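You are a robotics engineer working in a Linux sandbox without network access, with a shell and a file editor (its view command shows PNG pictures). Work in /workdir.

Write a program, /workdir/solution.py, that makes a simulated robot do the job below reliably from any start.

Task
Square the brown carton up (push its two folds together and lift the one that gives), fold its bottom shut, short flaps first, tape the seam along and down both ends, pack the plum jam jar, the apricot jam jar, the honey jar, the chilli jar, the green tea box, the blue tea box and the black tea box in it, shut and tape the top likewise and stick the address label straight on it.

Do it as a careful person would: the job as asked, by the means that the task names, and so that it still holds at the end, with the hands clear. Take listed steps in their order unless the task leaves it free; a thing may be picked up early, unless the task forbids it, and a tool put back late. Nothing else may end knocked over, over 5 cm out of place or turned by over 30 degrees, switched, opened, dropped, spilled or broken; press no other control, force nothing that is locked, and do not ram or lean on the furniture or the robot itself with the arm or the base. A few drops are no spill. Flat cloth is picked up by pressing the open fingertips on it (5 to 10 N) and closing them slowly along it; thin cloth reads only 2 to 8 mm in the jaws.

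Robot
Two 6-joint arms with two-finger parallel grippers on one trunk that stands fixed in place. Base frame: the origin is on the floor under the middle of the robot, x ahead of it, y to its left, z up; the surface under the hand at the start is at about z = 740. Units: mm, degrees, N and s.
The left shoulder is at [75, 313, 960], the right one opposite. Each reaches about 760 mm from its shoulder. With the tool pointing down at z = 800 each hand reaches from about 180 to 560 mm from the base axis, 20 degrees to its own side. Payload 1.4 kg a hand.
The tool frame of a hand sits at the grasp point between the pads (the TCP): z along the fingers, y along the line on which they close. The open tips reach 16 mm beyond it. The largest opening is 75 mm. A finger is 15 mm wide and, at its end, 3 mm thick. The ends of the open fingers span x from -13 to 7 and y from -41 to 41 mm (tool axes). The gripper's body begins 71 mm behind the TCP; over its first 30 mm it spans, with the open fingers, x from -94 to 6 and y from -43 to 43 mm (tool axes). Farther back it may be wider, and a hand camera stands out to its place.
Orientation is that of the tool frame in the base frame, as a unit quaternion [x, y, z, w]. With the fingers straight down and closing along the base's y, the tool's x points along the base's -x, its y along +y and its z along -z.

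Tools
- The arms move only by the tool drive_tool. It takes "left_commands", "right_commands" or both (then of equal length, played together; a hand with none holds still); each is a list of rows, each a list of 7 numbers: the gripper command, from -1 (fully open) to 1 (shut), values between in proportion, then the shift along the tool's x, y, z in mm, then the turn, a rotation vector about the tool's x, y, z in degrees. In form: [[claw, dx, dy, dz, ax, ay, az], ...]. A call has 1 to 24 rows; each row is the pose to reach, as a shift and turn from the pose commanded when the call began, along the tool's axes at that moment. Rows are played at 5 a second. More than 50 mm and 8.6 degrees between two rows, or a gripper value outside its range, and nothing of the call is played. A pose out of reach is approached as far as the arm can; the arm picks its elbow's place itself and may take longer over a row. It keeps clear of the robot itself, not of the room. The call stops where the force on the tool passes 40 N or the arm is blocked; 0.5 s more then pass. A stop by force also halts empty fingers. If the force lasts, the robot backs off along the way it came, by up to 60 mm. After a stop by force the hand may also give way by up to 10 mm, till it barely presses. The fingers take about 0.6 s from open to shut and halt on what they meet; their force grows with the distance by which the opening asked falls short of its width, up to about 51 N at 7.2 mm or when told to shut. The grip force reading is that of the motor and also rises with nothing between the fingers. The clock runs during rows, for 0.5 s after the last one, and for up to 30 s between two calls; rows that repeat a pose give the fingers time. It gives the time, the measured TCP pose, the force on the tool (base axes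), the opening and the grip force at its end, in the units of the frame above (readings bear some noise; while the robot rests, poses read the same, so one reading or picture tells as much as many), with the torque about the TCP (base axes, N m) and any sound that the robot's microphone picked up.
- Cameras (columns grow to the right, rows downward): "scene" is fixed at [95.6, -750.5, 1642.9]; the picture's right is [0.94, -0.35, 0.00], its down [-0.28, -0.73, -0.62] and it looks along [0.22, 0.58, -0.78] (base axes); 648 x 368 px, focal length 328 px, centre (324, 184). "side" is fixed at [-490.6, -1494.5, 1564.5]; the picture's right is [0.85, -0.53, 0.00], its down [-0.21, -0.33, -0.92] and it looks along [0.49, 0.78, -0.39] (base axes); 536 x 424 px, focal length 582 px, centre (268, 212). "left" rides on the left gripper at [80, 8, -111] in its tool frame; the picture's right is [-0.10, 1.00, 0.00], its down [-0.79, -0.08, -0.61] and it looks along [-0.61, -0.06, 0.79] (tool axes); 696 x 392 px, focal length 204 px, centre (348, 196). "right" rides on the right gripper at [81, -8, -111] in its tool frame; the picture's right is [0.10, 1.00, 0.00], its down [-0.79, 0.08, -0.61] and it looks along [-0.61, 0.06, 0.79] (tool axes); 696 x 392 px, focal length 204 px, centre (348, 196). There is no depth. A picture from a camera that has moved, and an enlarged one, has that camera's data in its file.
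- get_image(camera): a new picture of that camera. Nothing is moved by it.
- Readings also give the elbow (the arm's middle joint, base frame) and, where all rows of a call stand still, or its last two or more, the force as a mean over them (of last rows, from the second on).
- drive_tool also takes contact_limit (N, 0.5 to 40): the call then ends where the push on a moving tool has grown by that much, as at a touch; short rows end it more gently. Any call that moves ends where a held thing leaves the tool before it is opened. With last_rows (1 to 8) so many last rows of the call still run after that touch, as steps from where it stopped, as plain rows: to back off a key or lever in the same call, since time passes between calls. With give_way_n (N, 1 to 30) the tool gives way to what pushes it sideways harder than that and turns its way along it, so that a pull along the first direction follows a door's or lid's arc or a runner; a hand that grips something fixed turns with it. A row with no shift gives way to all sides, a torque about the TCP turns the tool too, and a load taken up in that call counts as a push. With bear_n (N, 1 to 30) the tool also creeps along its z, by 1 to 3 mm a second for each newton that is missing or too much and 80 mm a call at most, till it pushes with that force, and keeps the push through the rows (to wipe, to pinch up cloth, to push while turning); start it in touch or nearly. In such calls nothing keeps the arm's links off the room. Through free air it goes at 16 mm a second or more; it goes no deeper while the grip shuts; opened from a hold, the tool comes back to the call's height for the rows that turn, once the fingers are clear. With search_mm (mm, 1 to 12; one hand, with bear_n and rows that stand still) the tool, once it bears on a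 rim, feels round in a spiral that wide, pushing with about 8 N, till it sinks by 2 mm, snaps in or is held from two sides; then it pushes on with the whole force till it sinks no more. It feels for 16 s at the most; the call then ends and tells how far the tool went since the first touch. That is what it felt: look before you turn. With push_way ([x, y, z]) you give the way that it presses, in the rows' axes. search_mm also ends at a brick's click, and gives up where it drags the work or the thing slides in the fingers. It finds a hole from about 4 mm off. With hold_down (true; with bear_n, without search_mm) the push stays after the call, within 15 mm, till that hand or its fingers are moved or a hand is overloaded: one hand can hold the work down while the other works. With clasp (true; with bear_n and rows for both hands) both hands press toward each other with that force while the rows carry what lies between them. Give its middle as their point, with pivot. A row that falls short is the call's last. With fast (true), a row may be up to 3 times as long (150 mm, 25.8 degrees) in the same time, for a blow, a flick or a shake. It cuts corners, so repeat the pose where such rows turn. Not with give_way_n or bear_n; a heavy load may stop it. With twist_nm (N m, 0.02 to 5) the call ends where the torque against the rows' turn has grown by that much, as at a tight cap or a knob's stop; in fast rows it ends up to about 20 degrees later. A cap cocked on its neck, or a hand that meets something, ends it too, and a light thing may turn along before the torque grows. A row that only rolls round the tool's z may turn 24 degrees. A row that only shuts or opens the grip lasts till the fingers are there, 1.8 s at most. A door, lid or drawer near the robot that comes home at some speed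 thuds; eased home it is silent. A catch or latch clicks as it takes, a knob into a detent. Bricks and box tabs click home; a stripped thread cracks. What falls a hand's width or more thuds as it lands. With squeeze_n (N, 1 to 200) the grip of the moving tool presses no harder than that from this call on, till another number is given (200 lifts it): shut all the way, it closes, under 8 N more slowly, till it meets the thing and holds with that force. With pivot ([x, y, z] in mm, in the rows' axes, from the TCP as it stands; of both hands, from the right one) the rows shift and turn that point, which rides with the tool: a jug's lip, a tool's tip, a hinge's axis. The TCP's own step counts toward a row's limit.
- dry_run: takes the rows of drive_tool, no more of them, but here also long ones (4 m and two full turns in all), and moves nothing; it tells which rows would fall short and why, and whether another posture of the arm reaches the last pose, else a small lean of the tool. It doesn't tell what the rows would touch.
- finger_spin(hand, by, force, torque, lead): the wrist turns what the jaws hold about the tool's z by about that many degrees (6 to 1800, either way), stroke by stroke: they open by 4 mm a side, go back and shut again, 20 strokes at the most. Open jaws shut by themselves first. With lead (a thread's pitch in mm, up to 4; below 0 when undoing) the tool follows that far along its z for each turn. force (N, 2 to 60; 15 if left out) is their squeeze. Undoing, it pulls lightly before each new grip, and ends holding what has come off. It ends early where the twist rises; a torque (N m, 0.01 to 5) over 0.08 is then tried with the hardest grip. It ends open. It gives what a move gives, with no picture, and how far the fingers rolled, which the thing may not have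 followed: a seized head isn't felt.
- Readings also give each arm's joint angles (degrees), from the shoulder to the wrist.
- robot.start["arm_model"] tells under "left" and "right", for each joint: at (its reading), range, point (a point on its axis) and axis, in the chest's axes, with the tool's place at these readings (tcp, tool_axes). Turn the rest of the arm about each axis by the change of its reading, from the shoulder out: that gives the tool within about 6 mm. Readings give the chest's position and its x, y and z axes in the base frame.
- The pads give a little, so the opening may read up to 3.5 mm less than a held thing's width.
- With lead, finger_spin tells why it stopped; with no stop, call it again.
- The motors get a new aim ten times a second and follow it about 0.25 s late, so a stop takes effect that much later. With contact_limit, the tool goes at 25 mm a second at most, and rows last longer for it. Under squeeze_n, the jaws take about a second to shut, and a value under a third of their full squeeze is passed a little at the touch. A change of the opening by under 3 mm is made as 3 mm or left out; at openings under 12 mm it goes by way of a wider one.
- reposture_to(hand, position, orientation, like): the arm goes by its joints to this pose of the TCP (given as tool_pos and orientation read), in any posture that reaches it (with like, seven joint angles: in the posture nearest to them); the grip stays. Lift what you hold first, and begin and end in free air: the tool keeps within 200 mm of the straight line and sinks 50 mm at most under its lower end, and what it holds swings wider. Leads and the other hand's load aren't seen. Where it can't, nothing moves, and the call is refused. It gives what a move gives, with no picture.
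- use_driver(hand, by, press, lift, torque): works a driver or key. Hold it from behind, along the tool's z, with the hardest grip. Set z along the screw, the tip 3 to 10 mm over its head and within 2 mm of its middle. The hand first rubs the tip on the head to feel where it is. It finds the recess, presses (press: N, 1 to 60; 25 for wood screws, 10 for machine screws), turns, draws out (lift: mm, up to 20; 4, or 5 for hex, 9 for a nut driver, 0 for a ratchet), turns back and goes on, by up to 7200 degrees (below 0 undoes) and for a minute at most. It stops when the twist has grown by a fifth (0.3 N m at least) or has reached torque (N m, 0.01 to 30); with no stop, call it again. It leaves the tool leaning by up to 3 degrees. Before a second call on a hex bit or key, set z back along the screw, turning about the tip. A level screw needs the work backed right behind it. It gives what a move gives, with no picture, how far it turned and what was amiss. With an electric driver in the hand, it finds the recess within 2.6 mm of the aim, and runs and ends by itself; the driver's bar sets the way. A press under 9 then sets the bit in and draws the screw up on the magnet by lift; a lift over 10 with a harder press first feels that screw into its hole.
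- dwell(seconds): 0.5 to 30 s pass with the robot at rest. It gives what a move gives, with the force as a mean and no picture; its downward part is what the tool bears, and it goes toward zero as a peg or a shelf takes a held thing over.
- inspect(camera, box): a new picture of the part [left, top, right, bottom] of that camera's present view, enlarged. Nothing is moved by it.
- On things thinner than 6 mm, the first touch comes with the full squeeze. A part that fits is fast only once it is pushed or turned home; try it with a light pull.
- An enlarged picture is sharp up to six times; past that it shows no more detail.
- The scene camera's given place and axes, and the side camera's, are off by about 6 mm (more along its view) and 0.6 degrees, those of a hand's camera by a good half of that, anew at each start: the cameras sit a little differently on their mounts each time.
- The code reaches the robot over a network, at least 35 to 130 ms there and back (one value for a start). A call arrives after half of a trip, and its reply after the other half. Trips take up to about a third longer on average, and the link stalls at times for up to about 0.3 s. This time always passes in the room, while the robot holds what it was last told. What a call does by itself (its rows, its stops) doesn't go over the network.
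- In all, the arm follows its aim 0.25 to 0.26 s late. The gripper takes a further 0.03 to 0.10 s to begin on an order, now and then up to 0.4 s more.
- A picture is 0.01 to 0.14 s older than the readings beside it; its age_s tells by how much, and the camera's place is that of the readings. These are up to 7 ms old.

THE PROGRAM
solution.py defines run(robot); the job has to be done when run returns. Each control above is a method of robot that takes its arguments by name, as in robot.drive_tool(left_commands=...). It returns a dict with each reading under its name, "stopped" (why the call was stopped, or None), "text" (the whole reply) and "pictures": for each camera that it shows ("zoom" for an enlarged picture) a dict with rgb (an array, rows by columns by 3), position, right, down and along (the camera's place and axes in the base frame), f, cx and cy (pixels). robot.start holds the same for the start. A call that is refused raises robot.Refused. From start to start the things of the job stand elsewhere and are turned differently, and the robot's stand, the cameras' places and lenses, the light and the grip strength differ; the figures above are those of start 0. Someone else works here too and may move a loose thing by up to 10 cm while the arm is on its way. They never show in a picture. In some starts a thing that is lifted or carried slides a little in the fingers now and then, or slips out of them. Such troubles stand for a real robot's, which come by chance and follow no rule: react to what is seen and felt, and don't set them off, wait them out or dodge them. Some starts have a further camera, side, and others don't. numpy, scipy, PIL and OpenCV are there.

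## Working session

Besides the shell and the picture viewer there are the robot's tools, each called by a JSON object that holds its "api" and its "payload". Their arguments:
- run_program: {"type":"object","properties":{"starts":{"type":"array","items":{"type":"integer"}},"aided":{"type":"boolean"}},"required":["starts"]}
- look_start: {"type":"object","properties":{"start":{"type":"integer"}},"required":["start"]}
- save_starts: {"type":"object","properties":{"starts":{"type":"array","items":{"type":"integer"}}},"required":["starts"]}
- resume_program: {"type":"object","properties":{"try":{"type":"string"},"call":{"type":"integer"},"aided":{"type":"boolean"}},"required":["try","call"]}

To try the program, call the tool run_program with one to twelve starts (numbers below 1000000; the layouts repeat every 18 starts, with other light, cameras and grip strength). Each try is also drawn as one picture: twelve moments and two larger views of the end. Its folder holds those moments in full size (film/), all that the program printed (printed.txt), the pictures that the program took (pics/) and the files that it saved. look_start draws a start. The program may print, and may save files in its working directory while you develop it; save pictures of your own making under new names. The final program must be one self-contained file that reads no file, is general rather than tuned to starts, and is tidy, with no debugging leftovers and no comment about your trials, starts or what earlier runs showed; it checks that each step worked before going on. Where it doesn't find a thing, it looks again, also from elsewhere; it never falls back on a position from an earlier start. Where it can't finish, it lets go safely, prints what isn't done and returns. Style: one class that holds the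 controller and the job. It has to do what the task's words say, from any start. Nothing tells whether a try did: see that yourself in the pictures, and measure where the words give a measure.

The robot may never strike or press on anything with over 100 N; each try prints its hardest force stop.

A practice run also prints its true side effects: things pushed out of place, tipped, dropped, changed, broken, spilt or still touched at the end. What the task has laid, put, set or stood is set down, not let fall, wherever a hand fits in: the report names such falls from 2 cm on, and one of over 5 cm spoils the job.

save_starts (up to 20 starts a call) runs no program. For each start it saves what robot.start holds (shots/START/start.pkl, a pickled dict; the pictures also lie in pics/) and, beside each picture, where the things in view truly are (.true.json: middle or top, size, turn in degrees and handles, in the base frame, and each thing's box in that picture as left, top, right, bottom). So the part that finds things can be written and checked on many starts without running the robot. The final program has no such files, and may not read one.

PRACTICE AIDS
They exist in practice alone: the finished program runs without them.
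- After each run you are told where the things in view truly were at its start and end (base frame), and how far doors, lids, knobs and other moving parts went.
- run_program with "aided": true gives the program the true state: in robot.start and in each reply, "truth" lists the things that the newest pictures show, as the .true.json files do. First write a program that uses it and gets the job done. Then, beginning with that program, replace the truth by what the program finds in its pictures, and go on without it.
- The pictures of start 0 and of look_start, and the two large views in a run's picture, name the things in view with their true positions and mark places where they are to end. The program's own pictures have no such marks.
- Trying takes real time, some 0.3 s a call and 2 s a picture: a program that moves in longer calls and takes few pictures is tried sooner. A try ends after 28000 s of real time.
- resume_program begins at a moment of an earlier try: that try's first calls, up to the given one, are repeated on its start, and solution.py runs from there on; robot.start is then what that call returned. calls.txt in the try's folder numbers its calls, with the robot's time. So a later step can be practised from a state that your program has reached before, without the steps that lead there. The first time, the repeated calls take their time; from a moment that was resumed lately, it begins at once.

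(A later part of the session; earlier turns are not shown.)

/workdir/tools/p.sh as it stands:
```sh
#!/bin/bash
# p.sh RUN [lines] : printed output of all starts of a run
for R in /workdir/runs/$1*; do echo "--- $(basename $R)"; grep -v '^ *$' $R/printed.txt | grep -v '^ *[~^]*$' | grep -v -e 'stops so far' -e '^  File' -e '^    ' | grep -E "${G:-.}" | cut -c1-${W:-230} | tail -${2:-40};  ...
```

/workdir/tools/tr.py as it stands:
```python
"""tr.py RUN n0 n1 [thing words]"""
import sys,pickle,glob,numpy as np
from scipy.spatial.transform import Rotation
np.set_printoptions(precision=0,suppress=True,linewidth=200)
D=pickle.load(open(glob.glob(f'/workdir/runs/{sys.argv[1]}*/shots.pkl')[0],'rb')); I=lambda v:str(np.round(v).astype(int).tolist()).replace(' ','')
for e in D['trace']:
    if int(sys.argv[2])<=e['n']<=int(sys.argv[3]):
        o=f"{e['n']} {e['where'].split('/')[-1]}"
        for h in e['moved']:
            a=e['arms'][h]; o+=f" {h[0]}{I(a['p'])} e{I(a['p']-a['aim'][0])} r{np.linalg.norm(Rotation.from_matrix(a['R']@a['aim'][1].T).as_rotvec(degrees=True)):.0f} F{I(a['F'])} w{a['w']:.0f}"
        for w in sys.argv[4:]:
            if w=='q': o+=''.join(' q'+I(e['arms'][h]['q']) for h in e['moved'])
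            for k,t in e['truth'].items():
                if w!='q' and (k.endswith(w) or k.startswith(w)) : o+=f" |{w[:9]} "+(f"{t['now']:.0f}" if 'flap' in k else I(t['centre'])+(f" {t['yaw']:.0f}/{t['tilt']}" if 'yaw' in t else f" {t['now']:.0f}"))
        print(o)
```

{"api": "run_program", "payload": {"starts": [47,48,49,50,52,53,51,43], "aided": true}}

```text
start 47: the program ran to its end; ended at 380 s after 197 calls; force stops 0; side effects: none; picture: runs/071_start47/film.png
truly, at the start (base frame, mm): brown carton middle [363.0, 70.0, 742.0], turned -90.0 degrees; plum jam jar middle [265.0, 231.0, 771.0], turned 84.0 degrees; brown carton inside top [318.0, 70.0, 828.0], turned -90.0 degrees; apricot jam jar middle [247.0, 410.0, 771.0], turned -60.0 degrees; honey jar middle [244.0, 335.0, 771.0], turned 79.0 degrees; chilli jar middle [457.0, 430.0, 771.0], turned -53.0 degrees; green tea box middle [403.0, 331.0, 774.0], turned 124.0 degrees; blue tea box middle [482.0, 348.0, 774.0], turned 44.0 degrees; black tea box middle [575.0, 246.0, 774.0], turned 152.0 degrees; address label middle [413.0, -455.0, 815.0], turned -90.0 degrees; brown carton front bottom flap middle [269.0, 70.0, 742.0], turned to 0.0 degrees (shut 90.0, open 0.0); brown carton left bottom flap middle [273.0, 105.0, 749.0], turned to 0.0 degrees (shut 90.0, open 0.0); brown carton back bottom flap middle [269.0, -100.0, 752.0], turned to 0.0 degrees (shut 90.0, open 0.0); brown carton left wall middle [363.0, 105.0, 749.0], turned to 2.0 degrees (shut 90.0, open 0.0); brown carton back wall middle [363.0, -100.0, 752.0], turned to 178.0 degrees (shut 90.0, open 0.0); brown carton right bottom flap middle [273.0, -135.0, 745.0], turned to -0.0 degrees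 (shut 90.0, open 0.0)
truly, at the end (base frame, mm): brown carton middle [222.0, 153.0, 746.0], turned -56.0 degrees; plum jam jar middle [352.0, 436.0, 771.0], turned 72.0 degrees; brown carton inside top [186.0, 126.0, 833.0], turned -56.0 degrees; apricot jam jar middle [247.0, 410.0, 771.0], turned -60.0 degrees; honey jar middle [255.0, 511.0, 771.0], turned 67.0 degrees; chilli jar middle [457.0, 430.0, 771.0], turned -53.0 degrees; green tea box middle [403.0, 331.0, 774.0], turned 124.0 degrees; blue tea box middle [482.0, 348.0, 774.0], turned 44.0 degrees; black tea box middle [575.0, 246.0, 774.0], turned 152.0 degrees; address label middle [413.0, -455.0, 815.0], turned -90.0 degrees; red tape gun middle [365.0, -32.0, 778.0], turned -29.0 degrees; brown carton right bottom flap middle [260.0, -67.0, 742.0], turned to 0.1 degrees (shut 90.0, open 0.0); brown carton back wall middle [316.0, 12.0, 750.0], turned to 178.0 degrees (shut 90.0, open 0.0); brown carton back bottom flap middle [238.0, -40.0, 750.0], turned to 0.2 degrees (shut 90.0, open 0.0); brown carton left wall middle [202.0, 182.0, 754.0], turned to 2.0 degrees (shut 90.0, open 0.0); brown carton left top flap middle [277.0, 232.0, 754.0], turned to 0.1 degrees (shut 90.0, open 0.0)
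truly, parts that move: brown carton front bottom flap turns from 90 (shut) to 0 (open) degrees: 0 at the start, 0 to 0 on the way, 0 at the end; brown carton left bottom flap turns from 90 (shut) to 0 (open) degrees: 0 at the start, 0 to 0.1 on the way, 0.1 at the end; brown carton back bottom flap turns from 90 (shut) to 0 (open) degrees: 0 at the start, 0 to 0.2 on the way, 0.2 at the end; brown carton left wall turns from 90 (shut) to 0 (open) degrees: 2 at the start, 2 to 2 on the way, 2 at the end; brown carton back wall turns from 90 (shut) to 0 (open) degrees: 178 at the start, 178 to 178 on the way, 178 at the end; brown carton right bottom flap turns from 90 (shut) to 0 (open) degrees: -0 at the start, -0 to 0.1 on the way, 0.1 at the end; brown carton right wall turns from 90 (shut) to 0 (open) degrees: 2 at the start, 2 to 2 on the way, 2 at the end; brown carton back top flap turns from 90 (shut) to 0 (open) degrees: 0 at the start, -0.1 to 0.3 on the way, -0.1 at the end

start 48: the program ran to its end; ended at 803 s after 365 calls; force stops 0; side effects: none; picture: runs/071_start48/film.png
truly, at the start (base frame, mm): brown carton middle [376.0, 16.0, 742.0], turned -85.0 degrees; plum jam jar middle [199.0, 187.0, 771.0], turned -71.0 degrees; brown carton inside top [332.0, 12.0, 828.0], turned -85.0 degrees; apricot jam jar middle [191.0, 32.0, 771.0], turned 66.0 degrees; honey jar middle [370.0, 303.0, 771.0], turned 33.0 degrees; chilli jar middle [470.0, 205.0, 771.0], turned -46.0 degrees; green tea box middle [375.0, 423.0, 774.0], turned -20.0 degrees; blue tea box middle [248.0, 299.0, 774.0], turned 145.0 degrees; black tea box middle [298.0, 209.0, 774.0], turned -153.0 degrees; address label middle [369.0, -512.0,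 815.0], turned -110.0 degrees; brown carton front bottom flap middle [283.0, 8.0, 742.0], turned to 0.0 degrees (shut 90.0, open 0.0); brown carton left bottom flap middle [284.0, 44.0, 749.0], turned to 0.0 degrees (shut 90.0, open 0.0); brown carton left wall middle [373.0, 51.0, 749.0], turned to 2.0 degrees (shut 90.0, open 0.0); brown carton back bottom flap middle [296.0, -161.0, 752.0], turned to 0.0 degrees (shut 90.0, open 0.0); brown carton back wall middle [390.0, -153.0, 752.0], turned to 178.0 degrees (shut 90.0, open 0.0); brown carton left top flap middle [463.0, 58.0, 749.0], turned to 0.0 degrees (shut 90.0, open 0.0)
truly, at the end (base frame, mm): brown carton middle [445.0, -230.0, 864.0], turned 96.0 degrees; plum jam jar middle [199.0, 187.0, 771.0], turned -71.0 degrees; brown carton inside top [392.0, -148.0, 861.0], turned 96.0 degrees; apricot jam jar middle [258.0, 454.0, 771.0], turned -11.0 degrees; honey jar middle [370.0, 303.0, 771.0], turned 33.0 degrees; chilli jar middle [470.0, 205.0, 771.0], turned -46.0 degrees; green tea box middle [375.0, 423.0, 774.0], turned -20.0 degrees; blue tea box middle [248.0, 299.0, 774.0], turned 145.0 degrees; black tea box middle [475.0, 307.0, 774.0], turned 168.0 degrees; address label middle [369.0, -512.0, 815.0], turned -110.0 degrees; brown carton right bottom flap middle [389.0, -144.0, 942.0], turned to 89.8 degrees (shut 90.0, open 0.0); brown carton front bottom flap middle [391.0, -192.0, 862.0], turned to 90.1 degrees (shut 90.0, open 0.0); brown carton right wall middle [436.0, -139.0, 985.0], turned to 88.0 degrees (shut 90.0, open 0.0); brown carton back bottom flap middle [382.0, -105.0, 865.0], turned to 90.1 degrees (shut 90.0, open 0.0); brown carton right top flap middle [526.0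, -130.0, 984.0], turned to 1.2 degrees (shut 90.0, open 0.0); brown carton left bottom flap middle [390.0, -153.0, 785.0], turned to 89.8 degrees (shut 90.0, open 0.0)
truly, parts that move: brown carton front bottom flap turns from 90 (shut) to 0 (open) degrees: 0 at the start, 0 to 90.3 on the way, 90.1 at the end; brown carton left bottom flap turns from 90 (shut) to 0 (open) degrees: 0 at the start, 0 to 123.3 on the way, 89.8 at the end; brown carton left wall turns from 90 (shut) to 0 (open) degrees: 2 at the start, 2 to 135 on the way, 88 at the end; brown carton back bottom flap turns from 90 (shut) to 0 (open) degrees: 0 at the start, -1.3 to 90.3 on the way, 90.1 at the end; brown carton back wall turns from 90 (shut) to 0 (open) degrees: 178 at the start, 45 to 178 on the way, 92 at the end; brown carton left top flap turns from 90 (shut) to 0 (open) degrees: 0 at the start, 0 to 1.2 on the way, 0.9 at the end; brown carton back top flap turns from 90 (shut) to 0 (open) degrees: 0 at the start, -0.6 to 0.1 on the way, 0.1 at the end; brown carton front top flap turns from 90 (shut) to 0 (open) degrees: 0 at the start, 0 to 1.9 on the way, 1.3 at the end

start 49: the program ran to its end; ended at 1267 s after 620 calls; force stops 0; side effects: none; picture: runs/071_start49/film.png
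truly, at the start (base frame, mm): plum jam jar middle [370.0, 307.0, 771.0], turned 166.0 degrees; brown carton inside top [418.0, 120.0, 828.0], turned -90.0 degrees; apricot jam jar middle [459.0, 485.0, 771.0], turned -27.0 degrees; honey jar middle [683.0, 284.0, 771.0], turned -160.0 degrees; chilli jar middle [640.0, 175.0, 771.0], turned 151.0 degrees; green tea box middle [649.0, 94.0, 774.0], turned 85.0 degrees; blue tea box middle [625.0, 387.0, 774.0], turned -177.0 degrees; black tea box middle [533.0, 327.0, 774.0], turned 30.0 degrees; address label middle [513.0, -405.0, 815.0], turned -90.0 degrees; brown carton back bottom flap middle [369.0, -50.0, 752.0], turned to 0.0 degrees (shut 90.0, open 0.0); brown carton left bottom flap middle [373.0, 155.0, 749.0], turned to 0.0 degrees (shut 90.0, open 0.0); brown carton right bottom flap middle [373.0, -85.0, 745.0], turned to -0.0 degrees (shut 90.0, open 0.0); brown carton front bottom flap middle [369.0, 120.0, 742.0], turned to 0.0 degrees (shut 90.0, open 0.0); brown carton left wall middle [463.0, 155.0, 749.0], turned to 2.0 degrees (shut 90.0, open 0.0); brown carton back wall middle [463.0, -50.0, 752.0], turned to 178.0 degrees (shut 90.0, open 0.0); brown carton right wall middle [463.0, -85.0, 745.0], turned to 2.0 degrees (shut 90.0, open 0.0)
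truly, at the end (base frame, mm): brown carton middle [368.0, -121.0, 792.0], turned 143.0 degrees; plum jam jar middle [495.0, -39.0, 778.0], turned 76.0 degrees; brown carton inside top [419.0, -52.0, 748.0], turned 143.0 degrees; apricot jam jar middle [434.0, -126.0, 778.0], turned 91.0 degrees; honey jar middle [401.0, 22.0, 778.0], turned 114.0 degrees; chilli jar middle [347.0, 2.0, 778.0], turned -63.0 degrees; green tea box middle [393.0, -90.0, 777.0], turned -127.0 degrees; blue tea box middle [349.0, -58.0, 781.0], turned -126.0 degrees; black tea box middle [444.0, -18.0, 777.0], turned -126.0 degrees; address label middle [513.0, -405.0, 815.0], turned -90.0 degrees; red tape gun middle [377.0, -409.0, 769.0], turned -97.0 degrees; label feeder middle [539.0, -405.0, 777.0], turned -90.0 degrees; brown carton front top flap middle [387.0, -94.0, 871.0], turned to 50.5 degrees (shut 90.0, open 0.0); brown carton left top flap middle [481.0, -98.0, 841.0], turned to 87.8 degrees (shut 90.0, open 0.0); brown carton left wall middle [516.0, -123.0, 792.0], turned to 89.3 degrees (shut 90.0, open 0.0); brown carton front bottom flap middle [393.0, -86.0, 742.0], turned to 90.0 degrees (shut 90.0, open 0.0)
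truly, parts that move: brown carton back bottom flap turns from 90 (shut) to 0 (open) degrees: 0 at the start, 0 to 90.3 on the way, 90 at the end; brown carton left bottom flap turns from 90 (shut) to 0 (open) degrees: 0 at the start, -0.8 to 121.3 on the way, 89.7 at the end; brown carton right bottom flap turns from 90 (shut) to 0 (open) degrees: -0 at the start, -0.4 to 119.9 on the way, 89.8 at the end; brown carton front bottom flap turns from 90 (shut) to 0 (open) degrees: 0 at the start, 0 to 90.3 on the way, 90 at the end; brown carton left wall turns from 90 (shut) to 0 (open) degrees: 2 at the start, 2 to 135 on the way, 89.3 at the end; brown carton back wall turns from 90 (shut) to 0 (open) degrees: 178 at the start, 45 to 178 on the way, 90.7 at the end; brown carton right wall turns from 90 (shut) to 0 (open) degrees: 2 at the start, 2 to 135 on the way, 89.3 at the end; brown carton left top flap turns from 90 (shut) to 0 (open) degrees: 0 at the start, 0 to 109.4 on the way, 87.8 at the end

start 50: the program ran to its end; ended at 613 s after 282 calls; force stops 1, the hardest at 40 N; side effects: none; picture: runs/071_start50/film.png
truly, at the start (base frame, mm): brown carton middle [513.0, 120.0, 742.0], turned -90.0 degrees; plum jam jar middle [390.0, 351.0, 771.0], turned -69.0 degrees; brown carton inside top [468.0, 120.0, 828.0], turned -90.0 degrees; apricot jam jar middle [368.0, 451.0, 771.0], turned 99.0 degrees; honey jar middle [540.0, 272.0, 771.0], turned -94.0 degrees; chilli jar middle [695.0, 157.0, 771.0], turned -34.0 degrees; green tea box middle [752.0, 257.0, 774.0], turned -130.0 degrees; blue tea box middle [489.0, 421.0, 774.0], turned -45.0 degrees; black tea box middle [679.0, 366.0, 774.0], turned -71.0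 degrees; address label middle [563.0, -405.0, 815.0], turned -90.0 degrees; brown carton back bottom flap middle [419.0, -50.0, 752.0], turned to 0.0 degrees (shut 90.0, open 0.0); brown carton front bottom flap middle [419.0, 120.0, 742.0], turned to 0.0 degrees (shut 90.0, open 0.0); brown carton left bottom flap middle [423.0, 155.0, 749.0], turned to 0.0 degrees (shut 90.0, open 0.0); brown carton back wall middle [513.0, -50.0, 752.0], turned to 178.0 degrees (shut 90.0, open 0.0); brown carton left wall middle [513.0, 155.0, 749.0], turned to 2.0 degrees (shut 90.0, open 0.0); brown carton back top flap middle [607.0, -50.0, 752.0], turned to 0.0 degrees (shut 90.0, open 0.0)
truly, at the end (base frame, mm): brown carton middle [502.0, 31.0, 746.0], turned -86.0 degrees; plum jam jar middle [390.0, 351.0, 771.0], turned -69.0 degrees; brown carton inside top [458.0, 25.0, 833.0], turned -86.0 degrees; apricot jam jar middle [368.0, 451.0, 771.0], turned 99.0 degrees; honey jar middle [473.0, 528.0, 771.0], turned 95.0 degrees; chilli jar middle [353.0, 549.0, 771.0], turned 102.0 degrees; green tea box middle [752.0, 257.0, 774.0], turned -130.0 degrees; blue tea box middle [489.0, 421.0, 774.0], turned -45.0 degrees; black tea box middle [679.0, 366.0, 774.0], turned -71.0 degrees; address label middle [563.0, -405.0, 815.0], turned -90.0 degrees; brown carton back bottom flap middle [420.0, -145.0, 750.0], turned to 0.2 degrees (shut 90.0, open 0.0); red tape gun middle [510.0, -115.0, 781.0], turned -90.0 degrees; brown carton back wall middle [514.0, -139.0, 750.0], turned to 178.0 degrees (shut 90.0, open 0.0); label feeder middle [589.0, -405.0, 777.0], turned -90.0 degrees; brown carton left bottom flap middle [410.0, 60.0, 754.0], turned to 0.2 degrees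 (shut 90.0, open 0.0); brown carton front bottom flap middle [408.0, 25.0, 746.0], turned to -0.1 degrees (shut 90.0, open 0.0)
truly, parts that move: brown carton back bottom flap turns from 90 (shut) to 0 (open) degrees: 0 at the start, 0 to 0.2 on the way, 0.2 at the end; brown carton front bottom flap turns from 90 (shut) to 0 (open) degrees: 0 at the start, -0.1 to 0 on the way, -0.1 at the end; brown carton left bottom flap turns from 90 (shut) to 0 (open) degrees: 0 at the start, 0 to 0.2 on the way, 0.2 at the end; brown carton back wall turns from 90 (shut) to 0 (open) degrees: 178 at the start, 178 to 178 on the way, 178 at the end; brown carton left wall turns from 90 (shut) to 0 (open) degrees: 2 at the start, 2 to 2 on the way, 2 at the end; brown carton back top flap turns from 90 (shut) to 0 (open) degrees: 0 at the start, 0 to 0.2 on the way, 0.2 at the end; brown carton right bottom flap turns from 90 (shut) to 0 (open) degrees: -0 at the start, -0 to -0 on the way, -0 at the end; brown carton front top flap turns from 90 (shut) to 0 (open) degrees: 0 at the start, -0.1 to 0.1 on the way, -0.1 at the end

start 52: the program ran to its end; ended at 1089 s after 476 calls; force stops 0; side effects: none; picture: runs/071_start52/film.png
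truly, at the start (base frame, mm): brown carton middle [364.0, 111.0, 742.0], turned -71.0 degrees; plum jam jar middle [413.0, 388.0, 771.0], turned -83.0 degrees; brown carton inside top [321.0, 97.0, 828.0], turned -71.0 degrees; apricot jam jar middle [387.0, 463.0, 771.0], turned 174.0 degrees; honey jar middle [369.0, 288.0, 771.0], turned -71.0 degrees; chilli jar middle [287.0, 365.0, 771.0], turned -35.0 degrees; green tea box middle [517.0, 362.0, 774.0], turned -115.0 degrees; blue tea box middle [582.0, 191.0, 774.0], turned 72.0 degrees; black tea box middle [451.0, 553.0, 774.0], turned -121.0 degrees; address label middle [421.0, -445.0, 815.0], turned -94.0 degrees; brown carton front bottom flap middle [275.0, 81.0, 742.0], turned to 0.0 degrees (shut 90.0, open 0.0); brown carton left bottom flap middle [267.0, 115.0, 749.0], turned to 0.0 degrees (shut 90.0, open 0.0); brown carton back bottom flap middle [330.0, -80.0, 752.0], turned to 0.0 degrees (shut 90.0, open 0.0); brown carton left wall middle [352.0, 144.0, 749.0], turned to 2.0 degrees (shut 90.0, open 0.0); brown carton back wall middle [419.0, -50.0, 752.0], turned to 178.0 degrees (shut 90.0, open 0.0); brown carton right bottom flap middle [345.0, -112.0, 745.0], turned to -0.0 degrees (shut 90.0, open 0.0)
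truly, at the end (base frame, mm): brown carton middle [490.0, -227.0, 863.0], turned 144.0 degrees; plum jam jar middle [413.0, 388.0, 771.0], turned -83.0 degrees; brown carton inside top [446.0, -140.0, 864.0], turned 144.0 degrees; apricot jam jar middle [387.0, 463.0, 771.0], turned 174.0 degrees; honey jar middle [280.0, 471.0, 771.0], turned -86.0 degrees; chilli jar middle [323.0, 571.0, 771.0], turned -111.0 degrees; green tea box middle [517.0, 362.0, 774.0], turned -115.0 degrees; blue tea box middle [582.0, 191.0, 774.0], turned 72.0 degrees; black tea box middle [451.0, 553.0, 774.0], turned -121.0 degrees; address label middle [421.0, -445.0, 815.0], turned -94.0 degrees; brown carton left top flap middle [367.0, -249.0, 983.0], turned to 3.9 degrees (shut 90.0, open 0.0); brown carton back top flap middle [295.0, -202.0, 864.0], turned to 1.3 degrees (shut 90.0, open 0.0); brown carton left wall middle [420.0, -176.0, 985.0], turned to 89.9 degrees (shut 90.0, open 0.0); brown carton front top flap middle [435.0, -303.0, 863.0], turned to 0.9 degrees (shut 90.0, open 0.0); brown carton left bottom flap middle [448.0, -137.0, 942.0], turned to 87.4 degrees (shut 90.0, open 0.0); brown carton back wall middle [349.0, -126.0, 864.0], turned to 90.1 degrees (shut 90.0, open 0.0)
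truly, parts that move: brown carton front bottom flap turns from 90 (shut) to 0 (open) degrees: 0 at the start, -0.2 to 90.3 on the way, 51 at the end; brown carton left bottom flap turns from 90 (shut) to 0 (open) degrees: 0 at the start, 0 to 120.9 on the way, 87.4 at the end; brown carton back bottom flap turns from 90 (shut) to 0 (open) degrees: 0 at the start, 0 to 90.3 on the way, 51.3 at the end; brown carton left wall turns from 90 (shut) to 0 (open) degrees: 2 at the start, 2 to 135 on the way, 89.9 at the end; brown carton back wall turns from 90 (shut) to 0 (open) degrees: 178 at the start, 45 to 178 on the way, 90.1 at the end; brown carton right bottom flap turns from 90 (shut) to 0 (open) degrees: -0 at the start, -0.4 to 115.4 on the way, 87.4 at the end; brown carton right wall turns from 90 (shut) to 0 (open) degrees: 2 at the start, 2 to 135 on the way, 91 at the end; brown carton left top flap turns from 90 (shut) to 0 (open) degrees: 0 at the start, 0 to 12.9 on the way, 3.9 at the end

start 53: the program ran to its end; ended at 584 s after 274 calls; force stops 1, the hardest at 44 N; side effects: parcel gun is still touched; picture: runs/071_start53/film.png
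truly, at the start (base frame, mm): brown carton middle [487.0, 93.0, 742.0], turned -103.0 degrees; plum jam jar middle [324.0, 286.0, 771.0], turned -38.0 degrees; brown carton inside top [443.0, 103.0, 828.0], turned -103.0 degrees; apricot jam jar middle [441.0, 319.0, 771.0], turned -25.0 degrees; honey jar middle [424.0, 409.0, 771.0], turned -131.0 degrees; chilli jar middle [590.0, 366.0, 771.0], turned -31.0 degrees; green tea box middle [292.0, 94.0, 774.0], turned -91.0 degrees; blue tea box middle [547.0, 285.0, 774.0], turned -168.0 degrees; black tea box middle [677.0, 331.0, 774.0], turned -37.0 degrees; address label middle [444.0, -462.0, 815.0], turned -93.0 degrees; brown carton back bottom flap middle [358.0, -52.0, 752.0], turned to 0.0 degrees (shut 90.0, open 0.0); brown carton right bottom flap middle [354.0, -87.0, 745.0], turned to -0.0 degrees (shut 90.0, open 0.0); brown carton left bottom flap middle [407.0, 147.0, 749.0], turned to 0.0 degrees (shut 90.0, open 0.0); brown carton back wall middle [449.0, -73.0, 752.0], turned to 178.0 degrees (shut 90.0, open 0.0); brown carton front bottom flap middle [395.0, 113.0, 742.0], turned to 0.0 degrees (shut 90.0, open 0.0); brown carton right wall middle [442.0, -107.0, 745.0], turned to 2.0 degrees (shut 90.0, open 0.0)
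truly, at the end (base frame, mm): brown carton middle [475.0, 18.0, 742.0], turned -91.0 degrees; plum jam jar middle [324.0, 286.0, 771.0], turned -38.0 degrees; brown carton inside top [431.0, 19.0, 829.0], turned -91.0 degrees; apricot jam jar middle [441.0, 319.0, 771.0], turned -25.0 degrees; honey jar middle [424.0, 409.0, 771.0], turned -131.0 degrees; chilli jar middle [590.0, 366.0, 771.0], turned -31.0 degrees; green tea box middle [334.0, 458.0, 774.0], turned -172.0 degrees; blue tea box middle [509.0, 477.0, 774.0], turned -90.0 degrees; black tea box middle [677.0, 331.0, 774.0], turned -37.0 degrees; address label middle [444.0, -463.0, 815.0], turned -93.0 degrees; red tape gun middle [318.0, -306.0, 954.0], turned -1.0 degrees; brown carton right bottom flap middle [382.0, -186.0, 745.0], turned to 0.1 degrees (shut 90.0, open 0.0); brown carton back bottom flap middle [379.0, -151.0, 751.0], turned to 0.1 degrees (shut 90.0, open 0.0); label feeder middle [470.0, -464.0, 777.0], turned -93.0 degrees; brown carton right wall middle [472.0, -187.0, 745.0], turned to 2.0 degrees (shut 90.0, open 0.0); brown carton back wall middle [473.0, -152.0, 752.0], turned to 178.0 degrees (shut 90.0, open 0.0)
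truly, parts that move: brown carton back bottom flap turns from 90 (shut) to 0 (open) degrees: 0 at the start, 0 to 0.1 on the way, 0.1 at the end; brown carton right bottom flap turns from 90 (shut) to 0 (open) degrees: -0 at the start, -0 to 0.2 on the way, 0.1 at the end; brown carton left bottom flap turns from 90 (shut) to 0 (open) degrees: 0 at the start, 0 to 0.4 on the way, 0.3 at the end; brown carton back wall turns from 90 (shut) to 0 (open) degrees: 178 at the start, 178 to 178 on the way, 178 at the end; brown carton front bottom flap turns from 90 (shut) to 0 (open) degrees: 0 at the start, 0 to 0.3 on the way, -0 at the end; brown carton right wall turns from 90 (shut) to 0 (open) degrees: 2 at the start, 2 to 2 on the way, 2 at the end; brown carton left wall turns from 90 (shut) to 0 (open) degrees: 2 at the start, 2 to 2 on the way, 2 at the end; brown carton back top flap turns from 90 (shut) to 0 (open) degrees: 0 at the start, 0 to 0.4 on the way, 0.3 at the end

start 51: the program ran to its end; ended at 722 s after 324 calls; force stops 0; side effects: none; picture: runs/071_start51/film.png
truly, at the start (base frame, mm): plum jam jar middle [343.0, 237.0, 771.0], turned -158.0 degrees; brown carton inside top [418.0, 70.0, 828.0], turned -90.0 degrees; apricot jam jar middle [340.0, 377.0, 771.0], turned 73.0 degrees; honey jar middle [478.0, 342.0, 771.0], turned -95.0 degrees; chilli jar middle [429.0, 412.0, 771.0], turned 163.0 degrees; green tea box middle [541.0, 331.0, 774.0], turned 80.0 degrees; blue tea box middle [631.0, 294.0, 774.0], turned 121.0 degrees; black tea box middle [644.0, 83.0, 774.0], turned -38.0 degrees; address label middle [513.0, -455.0, 815.0], turned -90.0 degrees; red tape gun middle [477.0, -312.0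, 769.0], turned 0.0 degrees; label feeder middle [539.0, -455.0, 777.0], turned -90.0 degrees; brown carton left bottom flap middle [373.0, 105.0, 749.0], turned to 0.0 degrees (shut 90.0, open 0.0); brown carton left wall middle [463.0, 105.0, 749.0], turned to 2.0 degrees (shut 90.0, open 0.0); brown carton right bottom flap middle [373.0, -135.0, 745.0], turned to -0.0 degrees (shut 90.0, open 0.0); brown carton front bottom flap middle [369.0, 70.0, 742.0], turned to 0.0 degrees (shut 90.0, open 0.0); brown carton back bottom flap middle [369.0, -100.0, 752.0], turned to 0.0 degrees (shut 90.0, open 0.0)
truly, at the end (base frame, mm): brown carton middle [437.0, -170.0, 783.0], turned 162.0 degrees; plum jam jar middle [343.0, 237.0, 771.0], turned -158.0 degrees; brown carton inside top [466.0, -78.0, 797.0], turned 162.0 degrees; apricot jam jar middle [340.0, 377.0, 771.0], turned 73.0 degrees; honey jar middle [478.0, 342.0, 771.0], turned -95.0 degrees; chilli jar middle [429.0, 412.0, 771.0], turned 163.0 degrees; green tea box middle [541.0, 331.0, 774.0], turned 80.0 degrees; blue tea box middle [631.0, 294.0, 774.0], turned 121.0 degrees; black tea box middle [523.0, 438.0, 774.0], turned -41.0 degrees; address label middle [513.0, -455.0, 815.0], turned -90.0 degrees; brown carton front top flap middle [421.0, -221.0, 859.0], turned to 1.0 degrees (shut 90.0, open 0.0); brown carton right top flap middle [327.0, -116.0, 907.0], turned to 0.2 degrees (shut 90.0, open 0.0); red tape gun middle [422.0, -347.0, 769.0], turned 41.0 degrees; brown carton back top flap middle [463.0, -87.0, 961.0], turned to -0.6 degrees (shut 90.0, open 0.0); brown carton left top flap middle [559.0, -190.0, 907.0], turned to -0.1 degrees (shut 90.0, open 0.0); brown carton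 right wall middle [342.0, -66.0, 834.0], turned to 89.9 degrees (shut 90.0, open 0.0)
truly, parts that move: brown carton left bottom flap turns from 90 (shut) to 0 (open) degrees: 0 at the start, 0 to 125.3 on the way, 87.8 at the end; brown carton left wall turns from 90 (shut) to 0 (open) degrees: 2 at the start, 2 to 135 on the way, 89.9 at the end; brown carton right bottom flap turns from 90 (shut) to 0 (open) degrees: -0 at the start, -0.3 to 122.7 on the way, 87.6 at the end; brown carton front bottom flap turns from 90 (shut) to 0 (open) degrees: 0 at the start, 0 to 90.3 on the way, 64.4 at the end; brown carton back bottom flap turns from 90 (shut) to 0 (open) degrees: 0 at the start, -1.3 to 90.3 on the way, 51.9 at the end; brown carton right wall turns from 90 (shut) to 0 (open) degrees: 2 at the start, 2 to 135 on the way, 89.9 at the end; brown carton back wall turns from 90 (shut) to 0 (open) degrees: 178 at the start, 45 to 178 on the way, 90.1 at the end; brown carton back top flap turns from 90 (shut) to 0 (open) degrees: 0 at the start, -0.8 to 0 on the way, -0.6 at the end

start 43: the program ran to its end; ended at 1099 s after 540 calls; force stops 0; side effects: parcel left top is still touched; parcel front top is still touched; parcel right top is still touched; picture: runs/071_start43/film.png
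truly, at the start (base frame, mm): brown carton middle [406.0, 73.0, 742.0], turned -84.0 degrees; plum jam jar middle [402.0, 344.0, 771.0], turned 80.0 degrees; brown carton inside top [361.0, 69.0, 828.0], turned -84.0 degrees; apricot jam jar middle [382.0, 265.0, 771.0], turned 22.0 degrees; honey jar middle [503.0, 375.0, 771.0], turned 83.0 degrees; chilli jar middle [545.0, 247.0, 771.0], turned 113.0 degrees; green tea box middle [468.0, 256.0, 774.0], turned 6.0 degrees; blue tea box middle [669.0, 217.0, 774.0], turned -124.0 degrees; black tea box middle [648.0, 313.0, 774.0], turned 52.0 degrees; address label middle [443.0, -494.0, 815.0], turned -55.0 degrees; brown carton back bottom flap middle [329.0, -105.0, 752.0], turned to 0.0 degrees (shut 90.0, open 0.0); brown carton right bottom flap middle [336.0, -139.0, 745.0], turned to -0.0 degrees (shut 90.0, open 0.0); brown carton front bottom flap middle [312.0, 64.0, 742.0], turned to 0.0 degrees (shut 90.0, open 0.0); brown carton left bottom flap middle [313.0, 100.0, 749.0], turned to 0.0 degrees (shut 90.0, open 0.0); brown carton back wall middle [422.0, -96.0, 752.0], turned to 178.0 degrees (shut 90.0, open 0.0); brown carton right wall middle [426.0, -131.0, 745.0], turned to 2.0 degrees (shut 90.0, open 0.0)
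truly, at the end (base frame, mm): brown carton middle [376.0, -126.0, 792.0], turned 144.0 degrees; plum jam jar middle [362.0, -5.0, 778.0], turned 114.0 degrees; brown carton inside top [427.0, -56.0, 748.0], turned 144.0 degrees; apricot jam jar middle [412.0, 20.0, 778.0], turned -24.0 degrees; honey jar middle [443.0, -128.0, 778.0], turned -153.0 degrees; chilli jar middle [504.0, -45.0, 778.0], turned 97.0 degrees; green tea box middle [457.0, -19.0, 777.0], turned -126.0 degrees; blue tea box middle [360.0, -61.0, 781.0], turned 54.0 degrees; black tea box middle [404.0, -94.0, 777.0], turned -126.0 degrees; address label middle [443.0, -494.0, 815.0], turned -55.0 degrees; brown carton left top flap middle [491.0, -104.0, 827.0], turned to 106.9 degrees (shut 90.0, open 0.0); brown carton right top flap middle [362.0, -8.0, 830.0], turned to 101.6 degrees (shut 90.0, open 0.0); brown carton back wall middle [476.0, 15.0, 792.0], turned to 90.9 degrees (shut 90.0, open 0.0); brown carton back top flap middle [476.0, 15.0, 886.0], turned to 0.8 degrees (shut 90.0, open 0.0); brown carton back bottom flap middle [451.0, -20.0, 742.0], turned to 90.0 degrees (shut 90.0, open 0.0); brown carton front bottom flap middle [401.0, -92.0, 742.0], turned to 90.0 degrees (shut 90.0, open 0.0)
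truly, parts that move: brown carton back bottom flap turns from 90 (shut) to 0 (open) degrees: 0 at the start, -1.5 to 90.3 on the way, 90 at the end; brown carton right bottom flap turns from 90 (shut) to 0 (open) degrees: -0 at the start, -0 to 118 on the way, 89.7 at the end; brown carton front bottom flap turns from 90 (shut) to 0 (open) degrees: 0 at the start, -1.4 to 90.3 on the way, 90 at the end; brown carton left bottom flap turns from 90 (shut) to 0 (open) degrees: 0 at the start, 0 to 119.8 on the way, 89.7 at the end; brown carton back wall turns from 90 (shut) to 0 (open) degrees: 178 at the start, 45 to 178 on the way, 90.9 at the end; brown carton right wall turns from 90 (shut) to 0 (open) degrees: 2 at the start, 2 to 135 on the way, 89.1 at the end; brown carton left wall turns from 90 (shut) to 0 (open) degrees: 2 at the start, 2 to 135 on the way, 89.1 at the end; brown carton back top flap turns from 90 (shut) to 0 (open) degrees: 0 at the start, -0.5 to 1.2 on the way, 0.8 at the end
```

```bash
cd /workdir; W=200 tools/p.sh 071_start47 22; W=200 tools/p.sh 071_start50 26
```

```text
--- 071_start47
  [99|35] tape gun [ 544 -322  -72] d=[ 4 -2 -2] s=0.84 true [550.0, -316.0, 769.0] -72.0
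  [102|36] gold [254 234  -2] d=[-2  1  0] s=0.85 plum e=[-11.   3.] z=771
  [117|37] gold [339 441 100] d=[-1  1  0] s=0.83 plum e=[-13.   5.] z=771
  ## 130 stopped in row 11 (right hand): the held thing left the tool; the commanded pose is now the measured one
Trying again: stopped in row 11 (right hand): the held thing left the tool; the commanded pose is now the measured one.
[130] trouble t=266 l p=[ 292.8  319.3 1018.9] e=[-2.2 -0.7 -1.1] r=[-0.3  0.2 -0.2] F=[ 1.2 -0.4  0.8] w=0.0 q=[ -4  -6 100  75  90  -5]
[130] trouble t=266 r p=[328.5 -85.5 904.1] e=[0. 0. 0.] r=[0. 0. 0.] F=[-2.2 -0.6 -0.5] w=0.0 q=[ 19  17 113  41  60  53]
  [154|48] carton [261  87  34] d=[-94  99  33] s=0.55 true [269.  82. 748.] yaw 34 wall 2 bb0 fb0 lb0 rb0 bt0 ft0 lt0 rt0
Trying again: the carton is not where it was.
[154] trouble t=308 l p=[ 291.8  321.6 1020. ] e=[-3.2  1.6 -0. ] r=[ 0.1  0.2 -0.2] F=[ 1.5 -1.1  0.8] w=0.0 q=[ -4  -6 100  75  90  -5]
[154] trouble t=308 r p=[ 290.8 -320.8 1021.6] e=[-4.2 -0.8  1.6] r=[0.1 0.8 0. ] F=[1.2 0.8 1.6] w=0.0 q=[ -5  -8 101  75  90  -8]
  [164|49] gold [230 340   0] d=[-4 -1  0] s=0.80 honey e=[-13.   4.] z=771
  [183|52] gold [241 515 120] d=[ 1 -5  0] s=0.60 honey e=[-14.   4.] z=771
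  ## 187 left hand out of reach, approached as far as the arm can: row 9 (row 9: the arm would meet the robot's body; short by 4.0 mm and 1.0 degrees)
Trying again: left hand out of reach, approached as far as the arm can: row 9 (row 9: the arm would meet the robot's body; short by 4.0 mm and 1.0 degrees).
[187] trouble t=361 l p=[149.6 313.8 953.9] e=[0. 0. 0.] r=[0. 0. 0.] F=[ 0.5 -0.2  1.2] w=0.0 q=[-34 -30 134  78  72 -16]
[187] trouble t=361 r p=[ 346.5 -116.5  906.4] e=[-1.6  1.2 -1.4] r=[0.2 0.2 0.1] F=[0.1 0.1 2.1] w=0.0 q=[ 27   5 118  30  76  -4]
  ## 197 left hand out of reach, approached as far as the arm can: row 9 (row 9: the arm would meet the robot's body; short by 4.0 mm and 1.0 degrees)
d)
RuntimeError: left hand out of reach, approached as far as the arm can: row 9 (row 9: the arm would meet the robot's body; short by 4.0 mm and 1.0 degrees)
[197] FAIL t=380 l p=[149.8 313.6 953.9] e=[0. 0. 0.] r=[0. 0. 0.] F=[ 1.8 -0.3  1. ] w=0.0 q=[-34 -30 134  78  72 -16]
[197] FAIL t=380 r p=[ 345.8 -116.   910.4] e=[-2.3  1.6  2.7] r=[0.3 0.2 0.1] F=[0.3 0.4 0.6] w=0.0 q=[ 27   4 118  31  76  -4]
--- 071_start50
   [  0.2  -0.8   0.6  -2.5   3.8   1.9 -11.2   0.4   5.3  -1.5   3.    5.5   0.1   0.5  -0.1]
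== finding the things: n=75 t=147 shots=33
  [77|34] tape gun [ 436 -288    0] d=[5 1 1] s=0.90 true [433.0, -279.0, 769.0] 0.0
  [92|35] tape gun [ 434 -332 -111] d=[ -6 -12  -1] s=0.63 true [446.0, -315.0, 769.0] -111.0
  [100|38] gold [542 264 -10] d=[1 2 0] s=0.58 honey e=[ 2. -8.] z=771
  [117|39] gold [477 521 280] d=[-3  1  0] s=0.61 honey e=[ 4. -7.] z=771
  [120|40] gold [698 150   5] d=[3 4 0] s=0.85 chilli e=[ 3. -7.] z=771
  [135|41] gold [357 542 300] d=[-3  2  0] s=0.86 chilli e=[ 4. -7.] z=771
  [141|43] carton [511  27   0] d=[-2  0  1] s=0.82 true [513.  35. 747.] yaw 0 wall 2 bb0 fb0 lb0 rb0 bt0 ft0 lt0 rt0
  ## 142 stopped in row 4 (right hand): the held thing left the tool; the commanded pose is now the measured one
Trying again: stopped in row 4 (right hand): the held thing left the tool; the commanded pose is now the measured one.
[142] trouble t=276 l p=[486.1 249.  811.8] e=[0. 0. 0.] r=[0. 0. 0.] F=[ 0.5 -0.2  0.5] w=0.0 q=[-5 53 72 57 58 -7]
[142] trouble t=276 r p=[ 467.1 -194.4  814.9] e=[0. 0. 0.] r=[0. 0. 0.] F=[1.2 0.6 0.6] w=0.0 q=[ 10  31 107  17  80  12]
  [164|49] carton [513  28   0] d=[2 1 0] s=0.53 true [513.  35. 748.] yaw 0 wall 2 bb0 fb0 lb0 rb0 bt0 ft0 lt0 rt0
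  ## 167 stopped in row 5 (right hand): the force on the tool passed its limit at 40 N (the readings are from after the stop); the commanded pose is now the measured one
Trying again: stopped in row 5 (right hand): the force on the tool passed its limit at 40 N (the readings are from after the stop); the commanded pose is now the measured one.
[167] trouble t=324 l p=[476.9 250.9 775.5] e=[0. 0. 0.] r=[0. 0. 0.] F=[ 0.1  0.1 -0.5] w=0.0 q=[-6 57 74 54 58 -7]
[167] trouble t=324 r p=[ 463.3 -194.2  787.4] e=[0. 0. 0.] r=[0. 0. 0.] F=[-0.9 -0.5 -1.3] w=0.0 q=[ 10  35 108  14  80  12]
  [189|55] carton [515  30  -2] d=[ 2  2 -2] s=0.65 true [513.  35. 748.] yaw 0 wall 2 bb0 fb0 lb0 rb0 bt0 ft0 lt0 rt0
Trying again: the carton is not to be seen.
[239] trouble t=515 l p=[ 292.3  321.1 1019.9] e=[-2.7  1.1 -0.1] r=[0.2 0.5 0.1] F=[2.1 0.3 0.2] w=0.0 q=[ -6  -8 102  76  90  -7]
[239] trouble t=515 r p=[ 294.  -319.7 1020.1] e=[-1.   0.3  0.1] r=[0.1 0.  0.2] F=[1.8 0.  1.8] w=0.0 q=[-5 -4 99 77 85 -7]
Traceback (most recent call last):
RuntimeError: the carton is not to be seen
[282] FAIL t=613 l p=[ 295.   321.5 1021.5] e=[-0.   1.5  1.5] r=[ 0.5 -0.3  0.2] F=[ 1.2 -1.1  0.1] w=0.0 q=[ -6  -8 101  75  90  -7]
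[282] FAIL t=613 r p=[ 292.5 -319.1 1019.7] e=[-2.5  0.9 -0.3] r=[ 0.2 -0.  -0.2] F=[2.3 0.  1.8] w=0.0 q=[ -5  -5 100  77  85  -6]
```

```bash
cd /workdir; python3 tools/tr.py 071_start47 92 101 "red tape" | cut -c1-170;  python3 tools/tr.py 071_start47 118 131 "red tape" | cut -c1-170; echo; python3 tools/tr.py 071_start50 88 95 "red tape"| cut -c1-170;  python3 tools/tr.py 071_start50 136 143 "red tape"| cut -c1-170; W=200 tools/p.sh 071_start47 50 | head -22
```

```text
92 move:896 r[555,-363,812] e[0,-2,5] r1 F[-5,0,-5] w22 |red tape [597,-403,819] -70/2
93 put:1221 r[555,-364,787] e[0,-3,5] r0 F[0,0,-4] w22 |red tape [597,-403,795] -71/2
94 settle:804 r[558,-360,784] e[3,1,2] r1 F[-4,1,-3] w22 |red tape [601,-400,792] -71/2
95 put:1223 r[558,-361,766] e[3,0,7] r1 F[0,1,-3] w22 |red tape [600,-400,774] -71/2
96 put:1225 r[554,-361,766] e[-1,1,4] r0 F[0,0,-2] w22 |red tape [596,-400,773] -71/2
97 jaws:811 r[553,-361,766] e[-2,0,4] r0 F[0,0,0] w50 |red tape [596,-400,769] -72/0
98 put:1228 r[553,-361,803] e[-2,0,-4] r0 F[1,1,0] w50 |red tape [596,-400,769] -72/0
100 move:896 r[292,-318,1015] e[-3,2,-5] r2 F[2,0,-3] w21 |red tape [301,-304,947] 3/63
101 move:896 l[256,232,842] e[-1,0,-1] r0 F[0,0,0] w70 |red tape [300,-304,947] 3/63
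118 move:896 l[295,317,1021] e[0,-3,1] r1 F[0,0,-1] w0 |red tape [298,-304,946] 3/64
119 move:896 r[306,-236,902] e[-9,-6,-5] r3 F[1,-1,-2] w21 |red tape [346,-214,849] 5/33
120 move:896 l[329,217,904] e[1,0,-1] r0 F[1,1,0] w0 |red tape [346,-214,849] 5/33
123 move:896 l[322,152,938] e[0,0,1] r0 F[2,0,0] w0 |red tape [346,-214,849] 5/33
125 move:896 l[237,-32,958] e[-2,0,0] r0 F[0,2,-1] w0 |red tape [346,-213,849] 5/33
127 move:896 l[293,319,1019] e[-2,-1,-1] r0 F[1,0,1] w0 |red tape [346,-213,849] 5/33
128 move:896 r[295,-91,903] e[-4,-13,-13] r5 F[-1,-2,-3] w21 |red tape [329,-56,856] 15/40
130 move:896 r[328,-86,904] e[-98,58,37] r80 F[-2,-1,0] w0 |red tape [365,-32,778] -29/2
131 jaws:811 l[293,319,1019] e[-2,-1,-1] r0 F[0,-1,0] w25 |red tape [365,-32,778] -29/2

88 put:1223 r[423,-366,766] e[-2,-5,7] r1 F[0,1,-1] w22 |red tape [430,-408,770] -111/0
89 put:1225 r[423,-366,765] e[-2,-5,3] r1 F[-2,0,-3] w22 |red tape [430,-408,770] -111/0
90 jaws:811 r[427,-367,768] e[2,-5,6] r1 F[0,0,0] w50 |red tape [429,-409,769] -111/0
91 put:1228 r[424,-366,805] e[-1,-4,-2] r1 F[-1,1,0] w50 |red tape [429,-409,769] -111/0
93 move:896 r[301,-319,999] e[6,1,-21] r10 F[1,-1,-4] w21 |red tape [311,-300,931] -12/61
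94 move:896 r[291,-319,1012] e[-4,1,-8] r2 F[2,0,-4] w21 |red tape [299,-299,943] -2/60
95 move:896 l[544,268,842] e[3,1,1] r1 F[-3,0,-1] w70 |red tape [299,-299,943] -2/60
136 move:896 l[304,326,1016] e[9,6,-4] r6 F[0,-1,-2] w0 |red tape [295,-297,944] -2/63
137 move:896 l[298,319,1024] e[3,-1,4] r1 F[1,0,-1] w0 |red tape [295,-297,944] -2/63
138 move:896 r[458,-196,895] e[-12,-5,-12] r4 F[-2,-1,-3] w21 |red tape [493,-164,842] 2/30
139 move:896 l[486,255,907] e[-5,-1,2] r0 F[-4,0,0] w0 |red tape [494,-164,842] 2/30
142 square_up:1372 l[486,249,812] e[0,0,42] r0 F[0,0,0] w0 r[467,-194,815] e[-3,-1,37] r0 F[1,1,1] w0 |red tape [490,-152,777] -5/2
143 jaws:811 l[486,250,812] e[0,1,0] r0 F[0,1,1] w25 |red tape [490,-152,777] -5/2
--- 071_start47
  [82|33] tape gun [ 274 -326   -1] d=[-66 119  -1] s=0.63 true [283.0, -329.0, 769.0] 0.0
  [82|33] label [ 403 -453    0] d=[63 -8  0] s=0.96 true [413.0, -455.0, 815.0] 0.0
  table {'near': np.float64(160.0), 'middle': np.float64(-45.0)} carton [355.3 -11.8   0.4] | plum e=[-8.  1.] z=771; chilli e=[-14.   3.] z=771; apricot e=[-8.  6.] z=771; honey e=[-10.   5.] z=771; 
   [-1.  -0.5  0.5  1.2 -0.9  0.1 -2.5  1.2  0.5 -5.2 -2.7  4.4 -0.5 -0.2  0.1]
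   [-1.  -0.4  1.4  1.2 -1.2  1.3  4.   4.7  6.2  0.6  2.5  4.3  0.2 -0.  -0.1]
== finding the things: n=82 t=180 shots=33
  [84|34] tape gun [ 277 -325    0] d=[4 1 1] s=0.85 true [283.0, -329.0, 769.0] 0.0
  [99|35] tape gun [ 544 -322  -72] d=[ 4 -2 -2] s=0.84 true [550.0, -316.0, 769.0] -72.0
  [102|36] gold [254 234  -2] d=[-2  1  0] s=0.85 plum e=[-11.   3.] z=771
  [117|37] gold [339 441 100] d=[-1  1  0] s=0.83 plum e=[-13.   5.] z=771
  ## 130 stopped in row 11 (right hand): the held thing left the tool; the commanded pose is now the measured one
Trying again: stopped in row 11 (right hand): the held thing left the tool; the commanded pose is now the measured one.
[130] trouble t=266 l p=[ 292.8  319.3 1018.9] e=[-2.2 -0.7 -1.1] r=[-0.3  0.2 -0.2] F=[ 1.2 -0.4  0.8] w=0.0 q=[ -4  -6 100  75  90  -5]
[130] trouble t=266 r p=[328.5 -85.5 904.1] e=[0. 0. 0.] r=[0. 0. 0.] F=[-2.2 -0.6 -0.5] w=0.0 q=[ 19  17 113  41  60  53]
  [154|48] carton [261  87  34] d=[-94  99  33] s=0.55 true [269.  82. 748.] yaw 34 wall 2 bb0 fb0 lb0 rb0 bt0 ft0 lt0 rt0
Trying again: the carton is not where it was.
[154] trouble t=308 l p=[ 291.8  321.6 1020. ] e=[-3.2  1.6 -0. ] r=[ 0.1  0.2 -0.2] F=[ 1.5 -1.1  0.8] w=0.0 q=[ -4  -6 100  75  90  -5]
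[154] trouble t=308 r p=[ 290.8 -320.8 1021.6] e=[-4.2 -0.8  1.6] r=[0.1 0.8 0. ] F=[1.2 0.8 1.6] w=0.0 q=[ -5  -8 101  75  90  -8]
  [164|49] gold [230 340   0] d=[-4 -1  0] s=0.80 honey e=[-13.   4.] z=771
  [183|52] gold [241 515 120] d=[ 1 -5  0] s=0.60 honey e=[-14.   4.] z=771
  ## 187 left hand out of reach, approached as far as the arm can: row 9 (row 9: the arm would meet the robot's body; short by 4.0 mm and 1.0 degrees)
```

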